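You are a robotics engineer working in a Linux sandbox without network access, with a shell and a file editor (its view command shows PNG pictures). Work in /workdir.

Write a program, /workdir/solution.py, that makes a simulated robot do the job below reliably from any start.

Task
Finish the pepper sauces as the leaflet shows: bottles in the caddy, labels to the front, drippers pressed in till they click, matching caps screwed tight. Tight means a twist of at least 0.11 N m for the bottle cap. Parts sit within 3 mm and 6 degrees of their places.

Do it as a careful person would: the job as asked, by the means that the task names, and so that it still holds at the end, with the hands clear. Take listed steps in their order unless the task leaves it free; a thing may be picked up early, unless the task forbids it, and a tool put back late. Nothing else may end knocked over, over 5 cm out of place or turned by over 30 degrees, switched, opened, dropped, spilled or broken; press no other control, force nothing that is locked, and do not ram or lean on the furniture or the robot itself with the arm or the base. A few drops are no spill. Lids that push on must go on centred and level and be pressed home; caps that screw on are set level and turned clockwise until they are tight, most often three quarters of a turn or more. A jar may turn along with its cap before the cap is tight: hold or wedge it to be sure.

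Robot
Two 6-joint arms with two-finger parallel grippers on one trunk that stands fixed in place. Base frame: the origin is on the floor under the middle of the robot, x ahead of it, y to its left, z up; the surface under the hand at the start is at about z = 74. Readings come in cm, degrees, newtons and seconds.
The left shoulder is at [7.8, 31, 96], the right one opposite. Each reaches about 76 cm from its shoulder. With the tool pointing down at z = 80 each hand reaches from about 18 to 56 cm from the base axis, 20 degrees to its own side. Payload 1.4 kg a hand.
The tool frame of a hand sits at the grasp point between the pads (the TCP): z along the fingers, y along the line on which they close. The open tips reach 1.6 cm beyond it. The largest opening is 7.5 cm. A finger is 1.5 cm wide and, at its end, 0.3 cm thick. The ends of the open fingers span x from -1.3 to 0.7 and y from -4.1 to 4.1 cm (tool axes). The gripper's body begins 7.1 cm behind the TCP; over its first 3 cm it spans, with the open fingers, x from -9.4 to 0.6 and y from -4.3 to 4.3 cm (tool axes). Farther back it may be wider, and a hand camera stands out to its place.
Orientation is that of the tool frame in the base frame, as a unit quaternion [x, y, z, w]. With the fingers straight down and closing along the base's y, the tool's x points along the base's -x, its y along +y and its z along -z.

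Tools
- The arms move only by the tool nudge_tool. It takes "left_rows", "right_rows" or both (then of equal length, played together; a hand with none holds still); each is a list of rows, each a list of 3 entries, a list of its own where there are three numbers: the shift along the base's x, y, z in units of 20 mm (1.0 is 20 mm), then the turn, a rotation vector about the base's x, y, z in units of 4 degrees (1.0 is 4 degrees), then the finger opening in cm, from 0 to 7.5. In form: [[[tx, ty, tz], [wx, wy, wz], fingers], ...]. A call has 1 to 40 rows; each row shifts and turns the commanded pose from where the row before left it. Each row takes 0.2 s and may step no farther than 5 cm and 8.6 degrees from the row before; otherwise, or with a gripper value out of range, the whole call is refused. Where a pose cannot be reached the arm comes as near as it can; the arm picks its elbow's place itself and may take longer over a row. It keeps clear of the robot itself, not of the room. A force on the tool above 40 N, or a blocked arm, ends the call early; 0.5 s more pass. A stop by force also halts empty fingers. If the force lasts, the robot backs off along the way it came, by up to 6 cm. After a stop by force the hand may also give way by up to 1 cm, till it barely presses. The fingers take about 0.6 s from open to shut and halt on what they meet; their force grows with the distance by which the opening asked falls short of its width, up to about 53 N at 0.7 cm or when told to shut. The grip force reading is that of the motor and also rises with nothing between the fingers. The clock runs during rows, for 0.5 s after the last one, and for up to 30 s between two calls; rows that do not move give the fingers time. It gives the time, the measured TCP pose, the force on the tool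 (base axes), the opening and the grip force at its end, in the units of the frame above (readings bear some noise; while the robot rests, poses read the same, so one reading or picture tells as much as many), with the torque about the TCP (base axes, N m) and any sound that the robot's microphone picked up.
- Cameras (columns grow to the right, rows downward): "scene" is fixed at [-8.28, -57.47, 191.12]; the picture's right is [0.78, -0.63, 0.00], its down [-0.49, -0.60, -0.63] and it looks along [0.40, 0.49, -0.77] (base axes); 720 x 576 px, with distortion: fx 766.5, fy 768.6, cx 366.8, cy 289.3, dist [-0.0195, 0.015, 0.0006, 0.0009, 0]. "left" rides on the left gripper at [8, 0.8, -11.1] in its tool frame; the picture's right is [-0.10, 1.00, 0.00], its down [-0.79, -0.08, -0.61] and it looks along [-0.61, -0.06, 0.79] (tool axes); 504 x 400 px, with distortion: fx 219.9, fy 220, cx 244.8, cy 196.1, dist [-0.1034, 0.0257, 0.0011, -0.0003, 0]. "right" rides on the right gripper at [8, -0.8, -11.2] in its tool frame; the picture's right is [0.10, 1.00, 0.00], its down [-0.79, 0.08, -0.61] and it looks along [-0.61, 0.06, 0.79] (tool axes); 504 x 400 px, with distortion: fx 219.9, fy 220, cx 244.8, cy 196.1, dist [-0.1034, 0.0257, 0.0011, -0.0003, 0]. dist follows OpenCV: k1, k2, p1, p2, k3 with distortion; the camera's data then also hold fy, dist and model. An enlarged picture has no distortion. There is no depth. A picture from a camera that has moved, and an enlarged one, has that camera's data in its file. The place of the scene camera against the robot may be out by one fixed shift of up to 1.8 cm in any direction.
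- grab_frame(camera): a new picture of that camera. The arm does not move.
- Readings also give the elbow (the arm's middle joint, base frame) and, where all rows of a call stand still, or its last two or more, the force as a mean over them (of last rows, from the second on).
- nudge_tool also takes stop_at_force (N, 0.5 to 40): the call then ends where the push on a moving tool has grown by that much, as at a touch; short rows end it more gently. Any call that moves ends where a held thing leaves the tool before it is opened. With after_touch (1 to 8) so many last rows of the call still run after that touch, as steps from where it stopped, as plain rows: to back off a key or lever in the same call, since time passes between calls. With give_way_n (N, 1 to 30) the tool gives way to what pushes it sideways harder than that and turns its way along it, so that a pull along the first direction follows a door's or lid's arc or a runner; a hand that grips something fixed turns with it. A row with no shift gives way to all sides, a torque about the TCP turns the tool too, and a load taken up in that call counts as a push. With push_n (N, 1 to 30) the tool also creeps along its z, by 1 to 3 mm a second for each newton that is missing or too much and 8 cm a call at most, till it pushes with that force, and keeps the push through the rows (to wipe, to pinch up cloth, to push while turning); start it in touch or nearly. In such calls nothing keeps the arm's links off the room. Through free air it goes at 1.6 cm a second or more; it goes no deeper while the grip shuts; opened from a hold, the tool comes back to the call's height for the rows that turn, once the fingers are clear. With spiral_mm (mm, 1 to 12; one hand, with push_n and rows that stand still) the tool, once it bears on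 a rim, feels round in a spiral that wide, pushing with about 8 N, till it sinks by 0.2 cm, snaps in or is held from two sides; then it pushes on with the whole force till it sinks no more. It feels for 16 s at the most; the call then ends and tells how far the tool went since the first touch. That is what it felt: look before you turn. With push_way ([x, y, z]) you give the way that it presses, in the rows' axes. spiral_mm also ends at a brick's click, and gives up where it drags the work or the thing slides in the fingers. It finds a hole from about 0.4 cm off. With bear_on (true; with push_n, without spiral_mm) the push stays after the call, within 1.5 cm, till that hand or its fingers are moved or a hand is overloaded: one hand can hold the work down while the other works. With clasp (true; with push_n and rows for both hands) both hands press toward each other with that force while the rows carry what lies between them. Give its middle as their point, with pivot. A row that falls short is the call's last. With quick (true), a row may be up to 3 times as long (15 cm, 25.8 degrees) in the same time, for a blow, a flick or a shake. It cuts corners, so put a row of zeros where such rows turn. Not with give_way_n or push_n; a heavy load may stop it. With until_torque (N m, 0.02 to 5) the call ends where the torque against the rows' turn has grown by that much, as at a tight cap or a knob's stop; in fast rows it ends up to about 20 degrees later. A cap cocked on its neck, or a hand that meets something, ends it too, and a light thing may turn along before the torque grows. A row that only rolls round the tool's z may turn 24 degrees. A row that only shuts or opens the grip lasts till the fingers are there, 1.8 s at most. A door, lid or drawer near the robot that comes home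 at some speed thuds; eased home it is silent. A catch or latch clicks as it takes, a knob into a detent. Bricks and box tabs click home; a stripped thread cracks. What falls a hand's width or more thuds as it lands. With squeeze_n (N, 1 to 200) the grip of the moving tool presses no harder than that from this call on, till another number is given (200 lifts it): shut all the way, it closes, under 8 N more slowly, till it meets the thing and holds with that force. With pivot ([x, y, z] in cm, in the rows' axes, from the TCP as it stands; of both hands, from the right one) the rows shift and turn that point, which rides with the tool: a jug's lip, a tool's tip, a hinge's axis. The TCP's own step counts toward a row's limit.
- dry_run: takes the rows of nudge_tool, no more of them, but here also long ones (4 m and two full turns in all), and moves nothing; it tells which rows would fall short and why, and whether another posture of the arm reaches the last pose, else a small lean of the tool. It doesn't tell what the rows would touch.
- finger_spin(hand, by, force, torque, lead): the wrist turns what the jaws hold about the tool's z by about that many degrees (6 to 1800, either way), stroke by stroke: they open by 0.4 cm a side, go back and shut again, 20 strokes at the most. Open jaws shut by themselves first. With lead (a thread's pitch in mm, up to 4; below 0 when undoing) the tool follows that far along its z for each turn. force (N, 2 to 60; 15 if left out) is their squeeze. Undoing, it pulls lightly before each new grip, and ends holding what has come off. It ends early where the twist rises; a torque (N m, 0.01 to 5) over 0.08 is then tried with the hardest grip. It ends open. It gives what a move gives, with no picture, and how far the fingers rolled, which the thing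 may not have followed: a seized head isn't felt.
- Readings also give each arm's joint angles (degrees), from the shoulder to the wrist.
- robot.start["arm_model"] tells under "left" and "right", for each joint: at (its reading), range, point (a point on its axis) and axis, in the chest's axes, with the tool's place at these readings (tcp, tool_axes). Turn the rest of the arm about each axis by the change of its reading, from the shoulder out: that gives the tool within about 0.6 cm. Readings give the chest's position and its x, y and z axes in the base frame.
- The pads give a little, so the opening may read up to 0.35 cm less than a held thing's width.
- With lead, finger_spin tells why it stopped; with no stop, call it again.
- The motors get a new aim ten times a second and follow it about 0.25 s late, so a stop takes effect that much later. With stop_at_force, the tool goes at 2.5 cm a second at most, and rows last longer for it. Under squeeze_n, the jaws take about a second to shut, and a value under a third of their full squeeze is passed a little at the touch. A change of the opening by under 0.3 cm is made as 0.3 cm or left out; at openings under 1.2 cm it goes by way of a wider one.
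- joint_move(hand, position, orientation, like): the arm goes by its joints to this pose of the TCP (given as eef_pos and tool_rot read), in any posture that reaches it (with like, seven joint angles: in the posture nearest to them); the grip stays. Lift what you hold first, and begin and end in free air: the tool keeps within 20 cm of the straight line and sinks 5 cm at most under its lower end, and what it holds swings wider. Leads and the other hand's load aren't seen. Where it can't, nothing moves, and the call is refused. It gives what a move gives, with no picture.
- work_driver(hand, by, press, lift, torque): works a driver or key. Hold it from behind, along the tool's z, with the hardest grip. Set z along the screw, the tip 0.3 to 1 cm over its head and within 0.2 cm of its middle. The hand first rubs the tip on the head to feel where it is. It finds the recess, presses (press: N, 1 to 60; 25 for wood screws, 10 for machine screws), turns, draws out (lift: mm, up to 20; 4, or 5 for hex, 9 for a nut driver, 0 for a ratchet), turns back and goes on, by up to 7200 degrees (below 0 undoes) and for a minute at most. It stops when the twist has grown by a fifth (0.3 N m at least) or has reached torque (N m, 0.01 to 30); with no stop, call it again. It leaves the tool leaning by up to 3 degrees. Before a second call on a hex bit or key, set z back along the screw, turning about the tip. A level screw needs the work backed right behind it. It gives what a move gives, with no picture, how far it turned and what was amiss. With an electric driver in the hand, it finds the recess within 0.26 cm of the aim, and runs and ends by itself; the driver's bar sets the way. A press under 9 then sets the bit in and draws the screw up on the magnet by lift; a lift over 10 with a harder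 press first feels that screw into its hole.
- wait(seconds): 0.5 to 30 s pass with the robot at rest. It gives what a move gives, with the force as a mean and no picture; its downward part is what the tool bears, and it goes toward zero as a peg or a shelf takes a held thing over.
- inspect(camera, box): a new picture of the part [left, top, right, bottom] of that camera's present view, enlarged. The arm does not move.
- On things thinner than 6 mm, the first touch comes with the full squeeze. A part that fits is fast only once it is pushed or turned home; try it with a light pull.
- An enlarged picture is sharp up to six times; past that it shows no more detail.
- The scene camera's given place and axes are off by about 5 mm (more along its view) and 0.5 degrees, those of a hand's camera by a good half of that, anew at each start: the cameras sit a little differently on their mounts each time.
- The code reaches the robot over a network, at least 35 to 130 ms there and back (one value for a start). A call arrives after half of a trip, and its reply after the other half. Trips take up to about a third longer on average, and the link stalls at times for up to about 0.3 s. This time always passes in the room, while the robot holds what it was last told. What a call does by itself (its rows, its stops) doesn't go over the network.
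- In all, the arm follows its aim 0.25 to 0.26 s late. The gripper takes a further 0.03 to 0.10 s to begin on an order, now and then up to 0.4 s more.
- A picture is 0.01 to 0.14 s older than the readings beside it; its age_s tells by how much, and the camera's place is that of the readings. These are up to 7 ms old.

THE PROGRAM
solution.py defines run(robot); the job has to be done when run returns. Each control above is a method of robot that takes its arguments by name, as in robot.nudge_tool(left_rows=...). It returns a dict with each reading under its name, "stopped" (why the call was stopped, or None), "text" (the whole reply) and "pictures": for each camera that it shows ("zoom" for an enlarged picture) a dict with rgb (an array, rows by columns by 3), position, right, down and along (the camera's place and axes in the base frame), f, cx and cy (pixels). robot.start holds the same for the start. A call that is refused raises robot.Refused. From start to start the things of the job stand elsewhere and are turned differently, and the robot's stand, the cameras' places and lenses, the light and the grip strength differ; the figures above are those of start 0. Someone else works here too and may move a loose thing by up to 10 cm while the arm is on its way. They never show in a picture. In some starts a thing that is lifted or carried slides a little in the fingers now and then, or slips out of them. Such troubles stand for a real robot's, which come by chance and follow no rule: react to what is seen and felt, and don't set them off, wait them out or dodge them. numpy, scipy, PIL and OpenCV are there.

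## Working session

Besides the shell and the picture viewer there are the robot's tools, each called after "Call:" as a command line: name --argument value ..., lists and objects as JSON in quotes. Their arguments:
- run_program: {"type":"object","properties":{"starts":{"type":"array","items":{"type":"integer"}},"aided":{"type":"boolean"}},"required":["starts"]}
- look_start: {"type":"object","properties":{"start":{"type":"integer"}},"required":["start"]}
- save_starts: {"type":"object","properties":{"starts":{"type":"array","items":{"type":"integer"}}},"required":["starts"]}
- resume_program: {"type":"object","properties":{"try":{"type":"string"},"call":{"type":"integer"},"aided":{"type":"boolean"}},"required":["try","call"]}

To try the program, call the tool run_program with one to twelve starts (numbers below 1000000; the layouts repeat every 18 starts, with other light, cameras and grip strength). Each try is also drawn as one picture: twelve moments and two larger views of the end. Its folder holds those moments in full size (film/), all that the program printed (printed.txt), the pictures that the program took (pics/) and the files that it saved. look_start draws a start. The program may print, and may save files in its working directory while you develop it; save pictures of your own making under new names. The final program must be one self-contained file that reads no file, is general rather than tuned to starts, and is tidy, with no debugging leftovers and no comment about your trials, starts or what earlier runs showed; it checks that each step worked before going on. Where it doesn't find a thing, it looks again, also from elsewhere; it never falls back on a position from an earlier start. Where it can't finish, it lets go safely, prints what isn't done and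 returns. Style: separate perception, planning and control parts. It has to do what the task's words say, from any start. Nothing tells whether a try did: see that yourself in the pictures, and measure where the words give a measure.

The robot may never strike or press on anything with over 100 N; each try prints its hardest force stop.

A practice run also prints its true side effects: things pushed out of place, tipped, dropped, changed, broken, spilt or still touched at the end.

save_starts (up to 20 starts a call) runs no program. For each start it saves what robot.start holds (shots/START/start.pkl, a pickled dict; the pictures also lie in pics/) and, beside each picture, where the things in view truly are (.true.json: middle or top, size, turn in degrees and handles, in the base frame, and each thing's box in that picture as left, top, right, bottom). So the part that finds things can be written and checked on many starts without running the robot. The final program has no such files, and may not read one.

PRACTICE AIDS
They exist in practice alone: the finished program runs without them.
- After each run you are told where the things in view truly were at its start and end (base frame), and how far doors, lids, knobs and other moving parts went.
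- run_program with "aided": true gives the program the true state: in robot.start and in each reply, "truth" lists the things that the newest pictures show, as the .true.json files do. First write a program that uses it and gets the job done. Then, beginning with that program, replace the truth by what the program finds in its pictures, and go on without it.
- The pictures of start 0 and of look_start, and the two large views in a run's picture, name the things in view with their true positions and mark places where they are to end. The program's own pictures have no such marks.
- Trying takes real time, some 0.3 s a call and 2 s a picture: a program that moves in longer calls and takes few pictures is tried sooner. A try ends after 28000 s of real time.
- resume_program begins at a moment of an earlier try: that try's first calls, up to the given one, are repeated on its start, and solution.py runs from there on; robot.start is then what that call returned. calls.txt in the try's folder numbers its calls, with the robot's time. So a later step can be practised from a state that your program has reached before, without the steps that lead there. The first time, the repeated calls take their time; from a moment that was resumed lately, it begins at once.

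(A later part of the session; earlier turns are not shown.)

```bash
cd /workdir/dev; cat src/b_perception.py
```

```text
# ======================================================================================
# Perception: colour masks, coarse matching and edge fitting of the known shapes
# ======================================================================================

USUAL_WOOD = np.array([0.15, 0.26, 5.12])


def chroma(rgb):
    """Log red over green, log green over blue, and log brightness."""
    log = np.log(cv2.GaussianBlur(rgb, (0, 0), 0.8).astype(np.float32) + 8)
    return np.dstack([log[..., 0] - log[..., 1], log[..., 1] - log[..., 2], log.mean(2)])


def camera_pose(picture):
    axes = np.array([picture["right"], picture["down"], picture["along"]]).T
    return pose(picture["position"], Rotation.from_matrix(axes).as_matrix())


class View:
    """A picture without distortion and the pose of its camera. Colours count from the table's wood."""

    def __init__(self, picture, frame, wood=USUAL_WOOD):
        self.rgb, self.frame = np.ascontiguousarray(picture["rgb"]), frame
        self.f, self.centre = float(picture["f"]), np.array([picture["cx"], picture["cy"]], float)
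        self.size = np.array(self.rgb.shape[1::-1])
        self.blind = np.zeros(self.rgb.shape[:2], np.uint8)
        if "dist" in picture:
            lens = np.array([[self.f, 0, self.centre[0]], [0, self.f, self.centre[1]], [0, 0, 1]])
            raw = lens.copy()
            raw[1, 1] = picture.get("fy", self.f)
            self.rgb = cv2.undistort(self.rgb, raw, np.asarray(picture["dist"], float), None, lens)
        self.log = np.log(self.rgb.astype(np.float32) + 20)
        self.tint = chroma(self.rgb) - np.asarray(wood, np.float32)

    @property
    def eye(self):
        return self.frame[:3, 3]

    def project(self, points):
        local = (np.asarray(points) - self.eye) @ self.frame[:3, :3]
        return self.f * local[..., :2] / np.maximum(local[..., 2:], 0.5) + self.centre

    def ray(self, pixels):
        flat = (np.asarray(pixels, float) - self.centre) / self.f
        return np.concatenate([flat, np.ones(flat.shape[:-1] + (1,))], -1) @ self.frame[:3, :3].T

    def on_level(self, pixels, z):
        ray = self.ray(pixels)
        return self.eye + ray * (z - self.eye[2]) / np.minimum(ray[..., 2:], -1e-3)

    def lookup(self, image, points):
        """The image's values at points in space, and which of the points are in open view."""
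        pixels = np.rint(self.project(points)).astype(int)
        inside = ((pixels >= 3) & (pixels < self.size - 3)).all(-1)
        x, y = np.moveaxis(np.clip(pixels, 0, self.size - 1), -1, 0)
        return image[y, x], inside & (self.blind[y, x] == 0)

    def silhouette(self, shape, frame, glass=1):
        image = np.zeros(self.blind.shape, np.uint8)
        for loft in shape.solids:
            rings = np.clip(self.project(apply(frame @ shape.tipping, loft.rings)), -5000, 5000)
            for band in zip(rings[:-1], rings[1:]):
                hull = cv2.convexHull(np.rint(np.vstack(band)).astype(np.int32))
                cv2.fillConvexPoly(image, hull, glass if loft.glass else 1)
        return image

    def in_sight(self, points, others):
        """Which of the points are in open view, with none of the other things before them."""
        toward = (self.eye - points) / norm(self.eye - points, axis=1, keepdims=True)
        sight, seen = points[:, None] + toward[:, None] * np.linspace(0.3, 18, 36)[:, None], self.lookup(self.blind, points)[1]
        for shape, frame in others:
            seen &= ~(shape.depth(apply(inv(frame), sight)) > -0.1).any(1)
        return seen

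    def hidden(self, shape, frame, others):
        """Where the hand, or others of the things that stand nearer, hide a shape."""
        hidden, distance = self.blind > 0, norm(apply(frame, shape.middle) - self.eye)
        for other, other_frame in others:
            if norm(apply(other_frame, other.middle) - self.eye) < distance:
                hidden |= self.silhouette(other, other_frame) > 0
        return hidden

    def mask(self, colour):
        a, b, light = np.moveaxis(self.tint, 2, 0)
        if colour == "green":
            olive = (a < 0) & (b > 0.2) & ((b < 0.55) | (light < -0.6))
            return olive | (a < -0.19) & (b > -0.08) & (a < b - 0.3)
        if colour == "yellow":
            return (a > -0.15) & (a < 0.36) & (b > 0.28) & (b > 1.8 * a + 0.12) & ~self.mask("green")
        if colour == "red":
            return (a > 0.33) & (b < 0.9 * a - 0.27)
        if colour == "brown":
            return (a > 0.09) & (a < 0.55) & (b > 0.9 * a - 0.27) & (b < 1.2 * a + 0.07)
        if colour == "white":
            return (a < -0.03) & (a > -0.25) & (b < -0.07) & (light > -0.75)
        if colour == "wood":
            return (np.abs(a - 0.01) < 0.08) & (b > -0.1) & (b < 0.2) & (light > -0.9)
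        return (a > -0.17) & (a < 0.08) & (b > -0.35) & (b < 0.15)      # paper, in any light


def wood_colour(view):
    """The table's colour for this camera, from the stretch of it in front of the robot."""
    tint, seen = view.lookup(view.tint, grid(range(30, 60), range(-40, 40), [TABLE]))
    wood = tint[seen & (np.abs(tint[:, 0]) < 0.15) & (np.abs(tint[:, 1] - 0.03) < 0.16) & (tint[:, 2] > -0.8)]
    return USUAL_WOOD + (np.median(wood, 0) if len(wood) > 40 else 0)


def table_edge(view, nearest):
    """How near to the robot the picture shows unbroken table, going back from x = `nearest`."""
    wood = view.mask("wood") & (view.tint[..., 2] > -0.5)
    for x in np.arange(nearest, 12, -0.5):
        values, seen = view.lookup(wood, grid([x], range(-20, 21), [TABLE]))
        if seen.sum() < 12 or values[seen].mean() < 0.6:
            break
        nearest = x
    return nearest


def visible_edges(view, shape, frame, others, spacing=4.0):
    """Points along the shape's edges that nothing hides, with the edges' directions."""
    eye = apply(inv(frame), view.eye)
    starts, ends = shape.edges(eye)
    lengths = norm(view.project(apply(frame, ends)) - view.project(apply(frame, starts)), axis=1).clip(1e-6, 2000)
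    run = np.r_[0, np.cumsum(lengths)]
    at = np.arange(spacing / 2, run[-1], spacing)
    index = np.searchsorted(run, at) - 1
    along = (ends - starts)[index]
    points = starts[index] + along * ((at - run[index]) / lengths[index])[:, None]
    shown = view.lookup(view.blind, apply(frame, points))[1]
    points, along = points[shown], along[shown]
    toward = (eye - points) / norm(eye - points, axis=1, keepdims=True)
    sight = points[:, None] + toward[:, None] * np.r_[0, np.geomspace(0.1, 14, 30)][:, None]
    hidden = (shape.depth(sight) > 0.03).any(1)
    for other, other_frame in others:
        hidden |= (other.depth(apply(inv(other_frame) @ frame, sight)) > 0.03).any(1)
    return points[~hidden], along[~hidden] / norm(along[~hidden], axis=1, keepdims=True)


def edge_pixels(view, frame, points, along):
    """Where edge points lie in the picture, and the directions across their edges."""
    pixels = view.project(apply(frame, points))
    tangents = view.project(apply(frame, points + 0.01 * along)) - pixels
    return pixels, tangents[:, ::-1] * [1, -1] / (norm(tangents, axis=1, keepdims=True) + 1e-12)


def edge_strength(slope):
    """A change of colour counts for more than one of brightness, which a shadow also makes."""
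    grey = slope.mean(-1, keepdims=True)
    return np.sqrt(grey[..., 0] ** 2 + 3 * ((slope - grey) ** 2).sum(-1))


def profiles(image, pixels, normals, steps):
    """The image across each of the points, averaged a little way along the edge."""
    tangents = normals[:, ::-1] * [1, -1]
    taps = (pixels[:, None, None] + normals[:, None, None] * steps[:, None, None]
            + tangents[:, None, None] * np.arange(-2.0, 3.0)[:, None]).astype(np.float32).reshape(len(pixels), -1, 2)
    values = cv2.remap(np.float32(image), taps[..., 0], taps[..., 1], cv2.INTER_LINEAR, borderMode=cv2.BORDER_REPLICATE)
    return values.reshape(len(pixels), len(steps), 5, -1).mean(2)


def edge_peaks(view, pixels, normals, reach, mask=None, expected=None):
    """Offsets and strengths of the edges across each point: those of the picture, or those of a
    mask that run the same way round as the expected one's."""
    steps = np.arange(-reach - 3, reach + 4.0)
    slope = gaussian_filter1d(profiles(view.log if mask is None else mask, pixels, normals, steps),
                              1.0, 1, order=1, mode="nearest")
    if mask is None:
        strength = edge_strength(slope)
    else:
        sense = np.rint(np.diff(profiles(expected, pixels, normals, np.array([-2.5, 2.5]))[..., 0]))
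        strength = 0.25 * np.maximum(slope[..., 0] * sense, 0)
    before, here, after = strength[:, 2:-4], strength[:, 3:-3], strength[:, 4:-2]
    offsets = steps[3:-3] + 0.5 * (before - after) / np.minimum(before - 2 * here + after, -1e-6)
    return offsets, np.where((here > before) & (here >= after) & (here > 0.012), here, 0)


class Fit:
    """A fitted pose, with the share and the number of the edge points that the picture bears out."""

    def __init__(self, frame, share=0.0, count=0, spread=None):
        self.frame, self.share, self.count, self.score = frame, share, count, 0.0
        self.spread = np.full(6, 9.0) if spread is None else spread

    def merit(self):
        return self.share + self.score / 2

    @property
    def sure(self):
        return self.share > 0.78 and self.score > 0.45 and self.count > 30


def fit_edges(view, shape, guess, slack, others=(), mask=None, axes=np.eye(4)):
    """Move the shape till its edges lie on the picture's, and first on a mask's outline if one is given.
    `slack` is the doubt in the guess: three shifts along and three turns about the `axes`."""
    axes, rough, reaches = np.kron(np.eye(2), axes[:3, :3]), () if mask is None else (16, 8), (5, 3, 3)
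    prior = axes @ np.diag(np.r_[slack[:3], np.radians(slack[3:])] ** -2.0) @ axes.T
    frame = guess
    for stage, reach in enumerate((*rough, *reaches)):
        points, along = visible_edges(view, shape, frame, others)
        if len(points) < 10:
            return Fit(frame)
        pixels, normals = edge_pixels(view, frame, points, along)
        outline = (mask, view.silhouette(shape, frame, glass=0)) if stage < len(rough) else ()
        offsets, strengths = edge_peaks(view, pixels, normals, reach, *outline)
        for width in np.geomspace(0.6 * reach, max(0.25 * reach, 0.7), 4):
            world, middle = apply(frame, points), apply(frame, shape.middle)
            gaps = offsets - ((view.project(world) - pixels) * normals).sum(1, keepdims=True)
            votes = np.sqrt(np.minimum(strengths / 0.08, 1)) * np.exp(-0.5 * (gaps / width) ** 2)
            best = np.arange(len(points)), votes.argmax(1)
            gap, vote = gaps[best], votes[best]
            local = (world - view.eye) @ view.frame[:3, :3]
            pull = np.c_[normals, -(normals * local[:, :2]).sum(1) / local[:, 2]] * view.f / local[:, 2:]
            pull = pull @ view.frame[:3, :3].T
            jacobian = np.c_[pull, np.cross(world - middle, pull)]
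            weighted = jacobian.T * vote / (2 * width) ** 2
            back = np.r_[apply(guess, shape.middle) - middle, np.radians(turn_of(guess @ inv(frame)))]
            normal = weighted @ jacobian + prior
            step = np.linalg.solve(normal, weighted @ gap + prior @ back)
            rotation = turn(np.degrees(step[3:])) @ frame[:3, :3]
            frame = pose(middle + step[:3] - rotation @ shape.middle, rotation)
    good = (vote > 0.1) & (np.abs(gap) < 1.3)
    spread = np.sqrt(np.diag(inv(normal)))
    return Fit(frame, good.mean(), good.sum(), np.r_[spread[:3], np.degrees(spread[3:])])


def match_edges(view, shape, guess, radius, depth, others=()):
    """Try every place within `radius` across the view and `depth` along it, and give the one at
    which the shape's edges meet the most edges of the picture."""
    points, along = visible_edges(view, shape, guess, others)
    if len(points) < 10:
        return guess
    local, normals = apply(inv(view.frame) @ guess, points), edge_pixels(view, guess, points, along)[1]
    middle = np.median(local, 0)
    scale = min(1.0, 30 * middle[2] / view.f / max(radius, 0.9))
    image = cv2.GaussianBlur(cv2.resize(view.log, None, fx=scale, fy=scale, interpolation=cv2.INTER_AREA), (0, 0), 0.9)
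    down, right = np.gradient(image, axis=(0, 1))
    maps = [np.sqrt(np.minimum(edge_strength(right * np.cos(angle) + down * np.sin(angle)) / 0.08, 1))
            for angle in np.arange(8) * np.pi / 8]
    maps = np.array([np.pad(strength - cv2.GaussianBlur(strength, (0, 0), 3.0), 1) for strength in maps], np.float32)
    bins = np.rint(np.arctan2(normals[:, 1], normals[:, 0]) * 8 / np.pi).astype(int) % 8
    across, best = np.linspace(-radius, radius, 2 * int(radius * view.f * scale / middle[2]) + 3), (-np.inf,)
    for farther in np.linspace(-depth, depth, 2 * int(np.ceil(depth / 0.2)) + 1):
        shift = middle * farther / middle[2]
        moved = (local + shift)[:, None]
        pixels = view.f * (moved[..., :2] + across[:, None]) / np.maximum(moved[..., 2:], 0.5) + view.centre
        x, y = np.moveaxis(np.clip(np.rint((pixels + 0.5) * scale + 0.5).astype(int), 0, np.array(maps.shape[:0:-1]) - 1), -1, 0)
        score = maps[bins[:, None, None], y[:, :, None], x[:, None, :]].mean(0) - 0.02 * np.add.outer(across ** 2, across ** 2) / radius ** 2
        row, column = np.unravel_index(score.argmax(), score.shape)
        best = max(best, (score[row, column], *(shift + [across[column], across[row], 0])))
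    return shifted(guess, view.frame[:3, :3] @ best[1:])


def match_mask(view, shape, guess, mask, radius, others=()):
    """Slide the shape over its level, by up to `radius`, to where its silhouette best covers the
    mask and its surroundings do not. Gives the pose and a score from -1 to 1."""
    middle = apply(guess, shape.middle)
    per_cm = view.f / max(norm(middle - view.eye), 1.0)
    evidence, inside = np.where(view.hidden(shape, guess, others), 0, 2.0 * mask - 1), view.silhouette(shape, guess, glass=0)
    scale = min(1.0, 7.0 / per_cm * max(1.0, 3.0 / shape.radius))
    evidence, inside = (cv2.resize(image.astype(np.float32), None, fx=scale, fy=scale, interpolation=cv2.INTER_AREA)
                        for image in (evidence, inside))
    if inside.sum() < 6:
        return guess, -1.0
    band = 2 * max(2, int(0.25 * np.sqrt(inside.sum()) ** 0.85)) + 1
    around = cv2.dilate(inside, np.ones((band, band))) - inside
    kernel = 0.6 * inside / inside.sum() - 0.4 * around / max(around.sum(), 1)
    x, y, w, h = cv2.boundingRect((kernel != 0).astype(np.uint8))
    pad = int(radius * per_cm * scale) + 1
    window = cv2.copyMakeBorder(evidence, pad, pad, pad, pad, cv2.BORDER_CONSTANT)[y:y + h + 2 * pad, x:x + w + 2 * pad]
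    _, score, _, where = cv2.minMaxLoc(cv2.matchTemplate(window, kernel[y:y + h, x:x + w], cv2.TM_CCORR))
    moved = view.on_level(view.project(middle) + (np.array(where) - pad) / scale, middle[2])
    return shifted(guess, moved - middle), score


def match_pockets(view, guess, others):
    """Slide the caddy lengthwise to where its pockets cover the dark stretches of its top."""
    top = grid(np.arange(-14, 14, 0.1), (-1.5, 0, 1.5), [CADDY_TOP])
    light, seen = view.lookup(view.tint[..., 2], apply(guess, top))[0], view.in_sight(apply(guess, top), others)
    best = (0.5, guess)
    for shift in np.arange(-3, 3, 0.1):
        used, wood = seen & (np.abs(top[:, 0] - shift) < 11.5), np.abs(wrap(top[:, 0] - shift, POCKET_PITCH)) > 2.15
        if min((used & wood).sum(), (used & ~wood).sum()) > 45:
            best = max(best, (np.corrcoef(light[used], wood[used])[0, 1], guess @ pose([shift, 0, 0])), key=lambda match: match[0])
    return best[1]


def fingertip_rays(view, tips):
    """The directions in which the two open fingertips are seen, or None against a dark background."""
    rays = []
    for tip in view.project(tips):
        half = int(view.f * 0.06)
        left, top = np.rint(tip - half).astype(int)
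        light = view.tint[max(top, 0):top + 2 * half, max(left, 0):left + 2 * half, 2]
        if light.shape != (2 * half, 2 * half):
            return None
        dark, bright = np.percentile(light[-half // 2:], 8), np.median(light[:half])
        level = np.log((np.exp(dark) + np.exp(bright)) / 2)
        _, labels, stats, _ = cv2.connectedComponentsWithStats((light < min(level, dark + 0.6)).astype(np.uint8))
        finger = np.bincount(labels[-1], minlength=2)[1:].argmax() + 1
        if bright - dark < 0.7 or finger >= len(stats) or stats[finger, cv2.CC_STAT_TOP] < 3:
            return None
        rows, columns = np.nonzero(labels == finger)
        apex = rows <= rows.min() + view.f * 0.004
        if np.ptp(columns[apex]) > view.f * 0.025:
            return None
        rays.append(view.ray([left + columns[apex].mean(), top + rows.min() - 0.5]))
    return rays
```

```bash
cd /workdir/dev; cat src/b_scene.py src/c_planning.py
```

```text
def seeds(view, thing, known):
    """Places at which the picture shows a large enough patch of the thing's colour with table round it,
    and none of the known things."""
    mask, wood = np.uint8(view.mask(thing.colour) & (view.blind == 0)), view.mask("wood")
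    for other in known:
        if other.colour == thing.colour:
            mask[cv2.dilate(view.silhouette(other.shape, other.pose), np.ones((5, 5))) > 0] = 0
    mask = cv2.morphologyEx(cv2.morphologyEx(mask, cv2.MORPH_OPEN, np.ones((2, 2))), cv2.MORPH_CLOSE, np.ones((5, 5)))
    count, labels, stats, middles = cv2.connectedComponentsWithStats(mask)
    found = []
    for label in range(1, count):
        frame = thing.shape.resting(view.on_level(middles[label], TABLE + (thing.shape.middle - thing.shape.bottom)[2]))
        area = stats[label, cv2.CC_STAT_AREA]
        if area > 15 and 15 < frame[0, 3] < 80 and abs(frame[1, 3]) < 65:
            share = area / max(view.silhouette(thing.shape, frame, glass=0).sum(), 1)
            near, far = (cv2.dilate(np.uint8(labels == label), np.ones((size, size))) for size in (5, 13))
            if 0.2 < share < 3 and wood[far > near].mean() > 0.25:
                found.append((abs(np.log(share / 0.8)), frame))
    return [frame for _, frame in sorted(found, key=lambda seed: seed[0])[:3]]


def share_of(view, mask, points, others=()):
    """The share of the points that lie on the mask, of those in plain sight, and the share in plain sight."""
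    values, seen = view.lookup(mask, points)[0], view.in_sight(points, others)
    return values[seen].sum() / max(seen.sum(), 1), seen.mean()


def coverage(view, thing, frame, others):
    """How well a thing's colour fills its outline, but for labels and the like, and keeps within it; at most 1.
    A thing that is mostly hidden gets the benefit of the doubt where it is known to be."""
    inside, mask = view.silhouette(thing.shape, frame, glass=0), view.mask(thing.colour)
    distance = norm(apply(frame, thing.shape.middle) - view.eye)
    band = np.ones((2 * int(0.8 * view.f / max(distance, 8)) + 1,) * 2)
    around = (cv2.dilate(inside, band) > inside) & (view.blind == 0)
    for other in others:
        around &= view.silhouette(*other) == 0
    shown = (inside > 0) & ~view.hidden(thing.shape, frame, others)
    if shown.sum() < 0.2 * inside.sum() + 20:
        return 0.5 if thing.known and apart(frame, thing.pose) < 1.5 else 0.0
    return min(mask[shown].mean() / (0.9 if thing.shape.kind is CAP else 0.7), 1) - mask[around].sum() / (around.sum() + 1)


def hollow_score(view, shape, frame):
    """How well the end of a cap that faces the camera agrees with its pose: the open end is dark within its rim."""
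    own = frame @ shape.tipping
    eye, circle_points = apply(inv(own), view.eye), about_z(np.arange(0, 360, 15))[..., 0]
    is_open, end = eye[2] < CAP.middle[2], (eye[2] > CAP.middle[2]) * CAP_TOP * UP
    if shape.kind is not CAP or abs(eye[2] - end[2]) < 0.15 * norm(eye):
        return 0.0
    rim, inside = (view.lookup(view.tint[..., 2], apply(own, end + radius * circle_points))[0] for radius in (1.29, 1.0))
    return np.clip(np.median(rim - inside) - 0.2, -0.15, 0.15) * (1 if is_open else -1)


class Scene:
    """Where the parts are, as last seen."""

    def __init__(self):
        self.caddy, self.rest = Thing("caddy", CADDY, "brown"), Thing("dripper rest", REST, "brown")
        self.bottles = {colour: Thing(colour + " bottle", BOTTLE, colour) for colour in COLOURS}
        self.caps = {colour: Thing(colour + " cap", CAP, colour) for colour in COLOURS}
        self.drippers = [Thing("dripper", DRIPPER, "white") for _ in COLOURS]
        self.things = [self.caddy, *self.bottles.values(), self.rest, *self.drippers, *self.caps.values()]
        for slot, dripper in enumerate(self.drippers, -1):
            dripper.sit(self.rest, pose([slot * REST_PITCH, 0, REST_TOP]))
        self.near_edge = 60.0

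    def loose(self):
        return [thing for thing in self.things if thing.known and thing.carrier is None]

    def missing(self):
        return [thing for thing in self.things if thing.local is None and thing.sought < 2]

    def riders(self, carrier):
        return [thing for thing in self.things if thing.carrier is carrier]

    def pocket(self, colour):
        """Where a bottle belongs in the caddy's frame, with its label toward the caddy's strip; None till the label is found."""
        place, front = pose([(COLOURS.index(colour) - 1) * POCKET_PITCH, 0, POCKET_FLOOR]), self.bottles[colour].front
        return None if front is None else self.caddy.front @ place @ inv(front)

    def around(self, thing, frame):
        """The shapes and poses of what may hide a thing that stands at `frame`."""
        nearby = [(other.shape, other.pose) for other in self.things
                  if other is not thing and other.known and not other.rides_on(thing)]
        riding = [(rider.shape, frame @ rider.local) for rider in self.riders(thing)]
        riding += [(top.shape, frame @ rider.local @ top.local) for rider in self.riders(thing) for top in self.riders(rider)]
        return riding + [(shape, at) for shape, at in nearby if apart(at, frame) < shape.radius + thing.shape.radius + 14]

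    def gap(self, shape, frame, ignore=()):
        """How far a shape at each of some upright poses stays from the loose things."""
        points = np.vstack([apply(other.pose, other.shape.cloud) for other in self.loose() if other not in ignore])
        out = np.abs(apply(inv(frame), points)[..., :2]) - shape.foot[:, :2].max(0)
        return norm(np.maximum(out, 0), axis=-1).min(-1)

    def examine(self, view, thing, guess, radius, yaws, lean):
        """The best fit of an upright thing near a guess, for a camera whose lean is in doubt by `lean`.
        Its `score` tells how well its colour fills its outline. The caddy is fitted together with the bottles in it."""
        shape, mask = thing.shape, view.mask(thing.colour)
        bottles = self.riders(thing) if shape is CADDY else []
        whole = laden_caddy(tuple(round(bottle.seat[0, 3], 1) for bottle in bottles)) if bottles else shape
        shift = max(1.0, np.radians(lean) * norm(place_of(guess) - view.eye))
        slack = np.array([shift, shift, shift, lean + 1.5, lean + 1.5, 6 if shape.period else 0.1])

        def others(frame):
            return self.around(thing, frame)[len(bottles):]

        def fitted(frame, outline=None):
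            if outline is not None:
                fit = fit_edges(view, shape, frame, slack, self.around(thing, frame), outline)
                frame = fit.frame
            if outline is None or bottles:
                fit = fit_edges(view, whole, frame, slack, others(frame))
            fit.score = coverage(view, thing, fit.frame, self.around(thing, fit.frame))
            return fit

        def matched(frame, across, depth):
            return fitted(match_edges(view, whole, frame, across, depth, others(frame)))

        def merit(fit):
            return fit.merit() - 0.03 * (radius < 2) * apart(fit.frame, guess)

        trials = [match_mask(view, shape, guess @ spun(yaw), mask, radius, self.around(thing, guess)) for yaw in yaws]
        fits = [fitted(frame, mask) for frame, score in sorted(trials, key=lambda trial: -trial[1])[:3] if score > 0.1]
        best = max(fits, key=merit, default=Fit(guess))
        if thing.known and radius < 5 and not best.sure:
            best = max(best, matched(guess, 1.5, 1.0), key=merit)
        start = levelled(best.frame if radius > 2 else guess, shape.middle)
        for yaw in (0, -10, 10, -20, 20)[:5 if shape is BOTTLE else 1]:
            if best.score > 0.4 and (best.share < 0.86 or yaw == 0):
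                best = max(best, matched(start @ spun(yaw), 1.0, 1.0), key=merit)
        if shape is CADDY and best.score > 0.4:
            best = max(best, fitted(match_pockets(view, best.frame, self.around(thing, best.frame))), key=merit)
            start = best.frame
            for lengthwise in (-1.2, 1.2, -2.4, 2.4, -3.6, 3.6)[:2 if radius < 2 else 6]:
                best = max(best, matched(start @ pose([lengthwise, 0, 0]), 0.7, 0.7), key=merit)
        return best

    def identify(self, view, thing, guess, radius, lean):
        """The best fit of a thing that may lie any way up. The thing takes on that lie."""
        pixel, found = view.project(apply(guess, thing.shape.middle)), []
        for shape in LIES[thing.shape.kind]:
            thing.shape, place = shape, view.on_level(pixel, TABLE + (shape.middle - shape.bottom)[2])
            fits = [self.examine(view, thing, shape.resting(place), radius, range(0, shape.period or 1, 15), lean)]
            if shape.period == 360:
                fits.append(self.examine(view, thing, fits[0].frame @ spun(180), 3, (0,), lean))
            found += [(fit.merit() + hollow_score(view, shape, fit.frame), shape, fit) for fit in fits]
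        _, thing.shape, fit = max(found, key=lambda one: one[0])
        return fit

    def track_held(self, view, thing, hand):
        """The best fit of a held thing, which may have slid between the pads and pivoted about them.
        While it is all but hidden, it is taken to lie as it did."""
        others = [other for other in self.around(thing, thing.pose) if other[0] is not REST]
        if len(visible_edges(view, thing.shape, thing.pose, others)[0]) < 50:
            return Fit(thing.pose, 0.5)
        slack = np.array([0.4, 0.12, 0.4, 1, 3, 1])
        best = fit_edges(view, thing.shape, thing.pose, slack, others, axes=hand)
        for radius, pivot in itertools.product((0.9, 2.5), (0, 4, -4, 9, -9, 15, -15, 23, -23, 32, -32)):
            start = hand @ pose(rotation=turn([0, pivot, 0])) @ thing.local
            fit = fit_edges(view, thing.shape, match_edges(view, thing.shape, start, radius, radius / 2, others), slack, others, axes=hand)
            if fit.share > best.share + 0.04 * bool(pivot) and fit.count > max(0.7 * best.count, 30):
                best = fit
            if best.share > (0.88 if radius < 1 and abs(pivot) < 20 else 0.7):
                break
        return best

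    def track_standing(self, view, thing):
        """The best fit of a thing that stands close before the hand. Of a bottle with a dripper in it
        little shows but faint glass, so that is kept to the height that its pocket gives it."""
        others = [other for other in self.around(thing, thing.pose) if other[0] is not REST]
        if not any(rider.shape is DRIPPER for rider in self.riders(thing)):
            shape = DRIPPER_HEAD if thing.shape is DRIPPER else thing.shape
            fits = []
            for across, depth in ((0.9, 0.5), (1.6, 1.4)):
                guess = match_edges(view, shape, thing.pose, across, depth, others)
                fits.append(fit_edges(view, shape, guess, np.array([0.3, 0.3, 0.3, 0.5, 0.5, 1]), others))
                if fits[0].share > 0.7:
                    break
            return fits[-1] if fits[-1].share > fits[0].share + 0.1 else fits[0]
        others = [other for other in others if other[0] is not DRIPPER or apart(other[1], thing.pose) > 2]
        guess = match_edges(view, PLUGGED, thing.pose, 0.9, 0.25, others)
        neck, level = (apply(frame, BOTTLE_TOP * UP) for frame in (guess, thing.carrier.pose @ thing.seat))
        guess = shifted(guess, view.on_level(view.project(neck), level[2]) - neck)
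        return fit_edges(view, PLUGGED, guess, np.array([0.3, 0.3, 0.03, 0.5, 0.5, 1]), others)

    def stands_free(self, view, thing, frame):
        """Whether the table shows round the foot of a thing, as it does not round a drawing or a part of another."""
        ring = thing.shape.foot * (1 + 1.2 / np.abs(thing.shape.foot).max(0).clip(0.1))
        wood, seen = share_of(view, view.mask("wood"), apply(frame, ring), [(thing.shape, frame), *self.around(thing, frame)])
        middle = apply(frame, thing.shape.middle)
        inside = [(np.abs(apply(inv(other.pose), middle)[:2]) < other.shape.foot[:, :2].max(0) + 0.5).all()
                  for other in self.loose() if other is not thing]
        return wood > 0.45 and seen > 0.1 and not any(inside)

    def bears_out(self, view, thing, fit, anew, doubt):
        """Whether a fit is that of a thing on the table, for a camera whose height is in doubt by so much.
        More is asked of a thing that is found anew."""
        leeway = (0.08 if fit.sure else 0.04) * norm(place_of(fit.frame) - view.eye) + 3 * doubt
        if tilt_of(fit.frame) > 12 or abs(apply(fit.frame, thing.shape.bottom)[2] - TABLE) > leeway:
            return False
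        if anew and (fit.share < (0.78 if thing.astray and not thing.sought else 0.68) or not self.stands_free(view, thing, fit.frame)):
            return False
        return fit.sure or (fit.score > 0.55 and fit.share > 0.55 and fit.count > 30)

    def face_points(self, thing, side):
        """Where a bottle's label or the caddy's strip would be if this side were its front, and the way it faces."""
        patch = grid(np.linspace(-10, 10, 30), [-4], [1.8, 2.5, 3.2]) if thing is self.caddy else grid(
            np.linspace(-1.1, 1.1, 7), [-2], np.linspace(4.3, 7.2, 9))
        frame = thing.pose @ spun(side * thing.shape.period)
        return apply(frame, patch), -frame[:3, 1]

    def read_faces(self, view, thing):
        """Add what a picture shows of a bottle's label or of the caddy's strip."""
        others = self.around(thing, thing.pose)
        for side in range(len(thing.faces)):
            points, normal = self.face_points(thing, side)
            toward = view.eye - points.mean(0)
            if normal @ toward > 0.2 * norm(toward):
                paper, seen = share_of(view, view.mask("paper"), points, others)
                plain = share_of(view, view.mask(thing.colour), points, others)[0]
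                thing.faces[side] += (seen > 0.4) * seen * (int(paper > 0.4) - int(paper < 0.15 and plain > 0.4))


# ======================================================================================
# Planning: what the arms can reach, and ways that keep clear of things
# ======================================================================================

JOINTS = [0, 1, 3, 4, 5, 6]     # the arm model lists a seventh joint, which is fixed
SHOULDER, ELBOW = 1, 2
SPILL = 30.0                    # how far an open bottle may lean


class Kinematics:
    """One arm's joints, built from the robot's own model."""

    def __init__(self, model, chest):
        self.rest = np.array(model["at"])[JOINTS]
        self.low, self.high = np.array(model["range"], float)[JOINTS].T
        self.low[ELBOW] += 10       # a nearly straight elbow is of no use
        self.points = apply(chest, np.array(model["point"])[JOINTS])
        axes = np.array(model["axis"])[JOINTS] @ chest[:3, :3].T
        self.axes = axes / norm(axes, axis=1, keepdims=True)
        self.tool = chest @ pose(model["tcp"], Rotation.from_matrix(np.array(model["tool_axes"]).T).as_matrix())
        self.shoulder = self.points[0]

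    def forward(self, joints):
        """The tool's pose, its shift and turn per degree of each joint, and the joints' places."""
        spins = turn(self.axes * (joints - self.rest)[..., None])
        links = pose(self.points - (spins @ self.points[..., None])[..., 0], spins)
        for k in range(1, 6):
            links[..., k, :, :] = links[..., k - 1, :, :] @ links[..., k, :, :]
        axes, points = ((links[..., :3, :3] @ own[..., None])[..., 0] for own in (self.axes, self.points))
        points, tool = points + place_of(links), links[..., -1, :, :] @ self.tool
        shifts = np.radians(np.cross(axes, place_of(tool)[..., None, :] - points))
        return tool, np.concatenate([shifts, axes], -1).swapaxes(-1, -2), points

    def radial(self, point):
        return bearing(point - self.shoulder)

    def distance(self, point):
        return norm((point - self.shoulder)[..., :2], axis=-1)

    def twist(self, tool):
        """The hand's heading, counted from the way out from the shoulder."""
        return wrap(heading_of(tool) - self.radial(place_of(tool)))

    def inverse(self, target, joints=None, slack=0.002):
        """Joints for poses. They are not numbers where a pose is missed by more than `slack` cm, or ten times as many degrees."""
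        if joints is None:
            joints = np.tile(self.rest, (*target.shape[:-2], 1))
            joints[..., 0] += self.axes[0, 2] * (self.radial(place_of(target)) - self.radial(place_of(self.tool)))
            joints[..., 5] += self.axes[5, 2] * (self.twist(target) - self.twist(self.tool))
        scale = np.array([1, 1, 1, 0.1, 0.1, 0.1])
        for _ in range(20):
            tool, jacobian, _ = self.forward(joints)
            error = scale * np.concatenate([place_of(target - tool), turn_of(target @ inv(tool))], -1)
            miss = norm(error, axis=-1, keepdims=True)
            if miss.max() < 0.002:
                break
            back = jacobian.swapaxes(-1, -2) * scale
            pull = (back @ error[..., None])[..., 0]
            back = back * np.where(pull > 0, joints < self.high, joints > self.low)[..., None]
            step = np.linalg.solve(back @ back.swapaxes(-1, -2) + 2e-5 * np.eye(6), back @ error[..., None])[..., 0]
            joints = np.clip(joints + step * 25 / np.maximum(np.abs(step).max(-1, keepdims=True), 25), self.low, self.high)
        return np.where(miss < slack, joints, np.nan)

    def margin(self, joints):
        """Degrees left to the nearest joint limit."""
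        return np.nan_to_num(np.minimum(joints - self.low, self.high - joints).min(-1), nan=-90.0)

    def straight(self, start, target, step=2.5):
        """Poses along a straight way with gentle ends. The heading turns the way round that the wrist allows."""
        swing = self.twist(target) - self.twist(start) + wrap(self.radial(place_of(target)) - self.radial(place_of(start)))
        shift, lean = place_of(target - start), turn_of(about_z(-swing) @ target[:3, :3] @ start[:3, :3].T)
        count = int(1.4 * max(norm(shift) / step, np.hypot(swing, norm(lean)) / 7.0)) + 1
        share = np.arange(1, count + 1) / count
        share -= 0.4 * np.sin(2 * np.pi * share) / (2 * np.pi)
        return pose(place_of(start) + np.outer(share, shift),
                    about_z(swing * share) @ turn(np.outer(share, lean)) @ start[:3, :3])


def box(low, high, frame=np.eye(4)):
    return inv(frame @ pose(np.add(low, high) / 2)), np.subtract(high, low) / 2


class Space:
    """The room that an arm has: between the parts, the robot, the parked other arm and the unsurveyed surroundings."""

    def __init__(self, scene, arms):
        self.scene, self.arms = scene, arms
        self.fixed = [box((-99, -47, 0), (15, 47, 85))]
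        self.fixed += [box(arm.kinematics.shoulder + [-6, -6, -20], arm.kinematics.shoulder + [6, 6, 9]) for arm in arms]
        self.bounds, self.taken, self.leeway = [], np.zeros((0, 3)), 0.0

    def occupied(self):
        corners = apply(self.scene.caddy.pose, CADDY.foot) - [1.5, 0, 0]
        return np.vstack([corners, *(place_of(thing.pose) for thing in self.scene.loose())])

    def fence(self):
        """Keep the arms to the stretch of table that the parts take up, or did at first: beyond it stand the leaflets and other things."""
        taken, self.bounds = np.vstack([self.taken, self.occupied()]), []
        for low, high, beside, gap, lean in ((0, 99, 2, 7.0, 20.0), (-99, 5, 4, 4.3, 8.0), (-99, 15, 12, 4.3, 8.0)):
            own = taken[(taken[:, 1] > low - beside) & (taken[:, 1] < high + beside)]
            foot = pose((own[:, 0].max(initial=40) + gap + self.leeway, 0, TABLE), turn([0, lean, 0]))
            self.bounds.append(box((0, low, 0), (40, high, 27), foot))
        self.bounds.append(box((15, max(taken[:, 1].max() + 14, 44), 0), (99, 199, 110)))
        self.bounds.append(box((15, -199, 0), (99, min(taken[:, 1].min() - 11, -39), 110)))

    def widen(self):
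        """Venture a little farther out, where the fence leaves no way to do the job."""
        self.leeway = min(self.leeway + 1.0, 3.0)
        self.fence()

    def clearance(self, arm, joints, opening, load=None, ignore=()):
        """The least gap to anything, for each of some postures. The fingers may come close to the table."""
        boxes = self.fixed + self.bounds
        for thing in self.scene.things:
            if thing.known and thing not in ignore and thing.base is not load:
                boxes += [box(loft.rings.min((0, 1)), loft.rings.max((0, 1)), thing.pose @ thing.shape.tipping)
                          for loft in thing.shape.solids]
        tools, balls = arm.balls(joints)
        cloud = apply(tools, hand_shape(round(opening, 1)).cloud)
        if load is not None:
            cloud = np.concatenate([cloud, apply(tools @ load.local, load.shape.cloud)], 1)
        gaps = np.minimum(cloud[..., 2].min(1) + 2, (balls[..., 2] - balls[..., 3]).min(1)) - TABLE
        if load is not None and load.shape is BOTTLE:
            gaps = np.minimum(gaps, SPILL - tilt_of(tools @ load.local))
        points = np.concatenate([balls[..., :3], cloud], 1).astype(np.float32)
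        radii = np.r_[balls[0, :, 3], np.zeros(cloud.shape[1])]
        for frame, half in boxes:
            out = np.abs(apply(frame, points)) - half
            gaps = np.minimum(gaps, (norm(np.maximum(out, 0), axis=-1) + np.minimum(out.max(-1), 0) - radii).min(1))
        other = self.arms[arm is self.arms[0]]
        theirs = other.balls(other.solve(other.parking))[1]
        between = norm(balls[:, :, None, :3] - theirs[:, :3], axis=-1) - balls[:, :, None, 3] - theirs[:, 3]
        return np.minimum(gaps, between.min((1, 2)) - 2)

    def cost(self, arm, tools, opening, load=None, ignore=()):
        """How awkward each of some hand poses is; infinite where it is out of reach or blocked."""
        flat = tools.reshape(-1, 4, 4)
        joints, cost = arm.solve(flat), np.full(len(flat), np.inf)
        margin = arm.kinematics.margin(joints)
        good = margin > 2
        if good.any():
            gaps = self.clearance(arm, joints[good], opening, load, ignore)
            cramped = np.maximum(2.0 - gaps, 0) ** 2 + 4 * np.maximum(1 - margin[good] / 15, 0) ** 2
            cost[good] = np.where(gaps > 0.25, cramped, np.inf)
        return cost.reshape(tools.shape[:-2])

    @staticmethod
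    def detours(kinematics, start, target):
        """Poses along ways from one pose to another: straight, then going up and in toward the shoulder more and more."""
        ends = np.array([start, target])
        reach = kinematics.distance(place_of(ends))[:, None]
        yield kinematics.straight(start, target)
        for rise, pull in sorted(grid([0, 4, 8, 12, 17], [0, 4, 9, 15]).tolist(), key=sum):
            inward = (kinematics.shoulder - place_of(ends)) * [1, 1, 0] / reach * np.clip(reach - 30, 0, pull)
            stops = start, *shifted(ends, inward + np.outer(ends[:, 2, 3].max() + rise - ends[:, 2, 3], UP)), target
            yield np.concatenate([kinematics.straight(a, b) for a, b in zip(stops, stops[1:])])

    @staticmethod
    def escapes(kinematics, start, goal, gaps):
        """Ways by the joints alone that leave both ends farther and farther, each time to where there is most room."""
        steps = np.random.default_rng(0).normal(0, (4, 7, 9, 9, 6, 6), (120, 6))
        out, back = [start], [goal]
        for _ in range(5):
            for leg in (out, back):
                ways = np.linspace(leg[-1], np.clip(leg[-1] + steps, kinematics.low + 3, kinematics.high - 3), 5)[1:]
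                room = gaps(ways.reshape(-1, 6)).reshape(4, -1)
                leg += list(ways[:, np.argmax(3 * np.minimum(room.min(0), 2) + np.minimum(room[-1], 10))])
            between = np.linspace(out[-1], back[-1], int(np.abs(out[-1] - back[-1]).max() / 3.5) + 2)
            yield np.vstack([out, between, back[::-1]])

    def way(self, arm, target):
        """Joints along a clear way to a pose; or None."""
        gaps = functools.partial(self.clearance, arm, opening=arm.width if arm.load else max(arm.width, arm.opening), load=arm.load)
        goal, best = arm.solve(target), (-np.inf, None)
        if np.isnan(goal).any():
            return None
        wanted = min(3.0, gaps(np.array([arm.joints, goal])).min() - 0.15)
        enough = min(wanted - 0.5, 0.8)
        for paths, bar in ((map(arm.solve, self.detours(arm.kinematics, arm.pose, target)), wanted),
                           (self.escapes(arm.kinematics, arm.joints, goal, gaps), enough)):
            while best[0] < bar and (path := next(paths, None)) is not None:
                if not np.isnan(path).any():
                    best = max(best, (gaps(path).min(), path), key=lambda choice: choice[0])
        return best[1] if best[0] >= enough else None
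```

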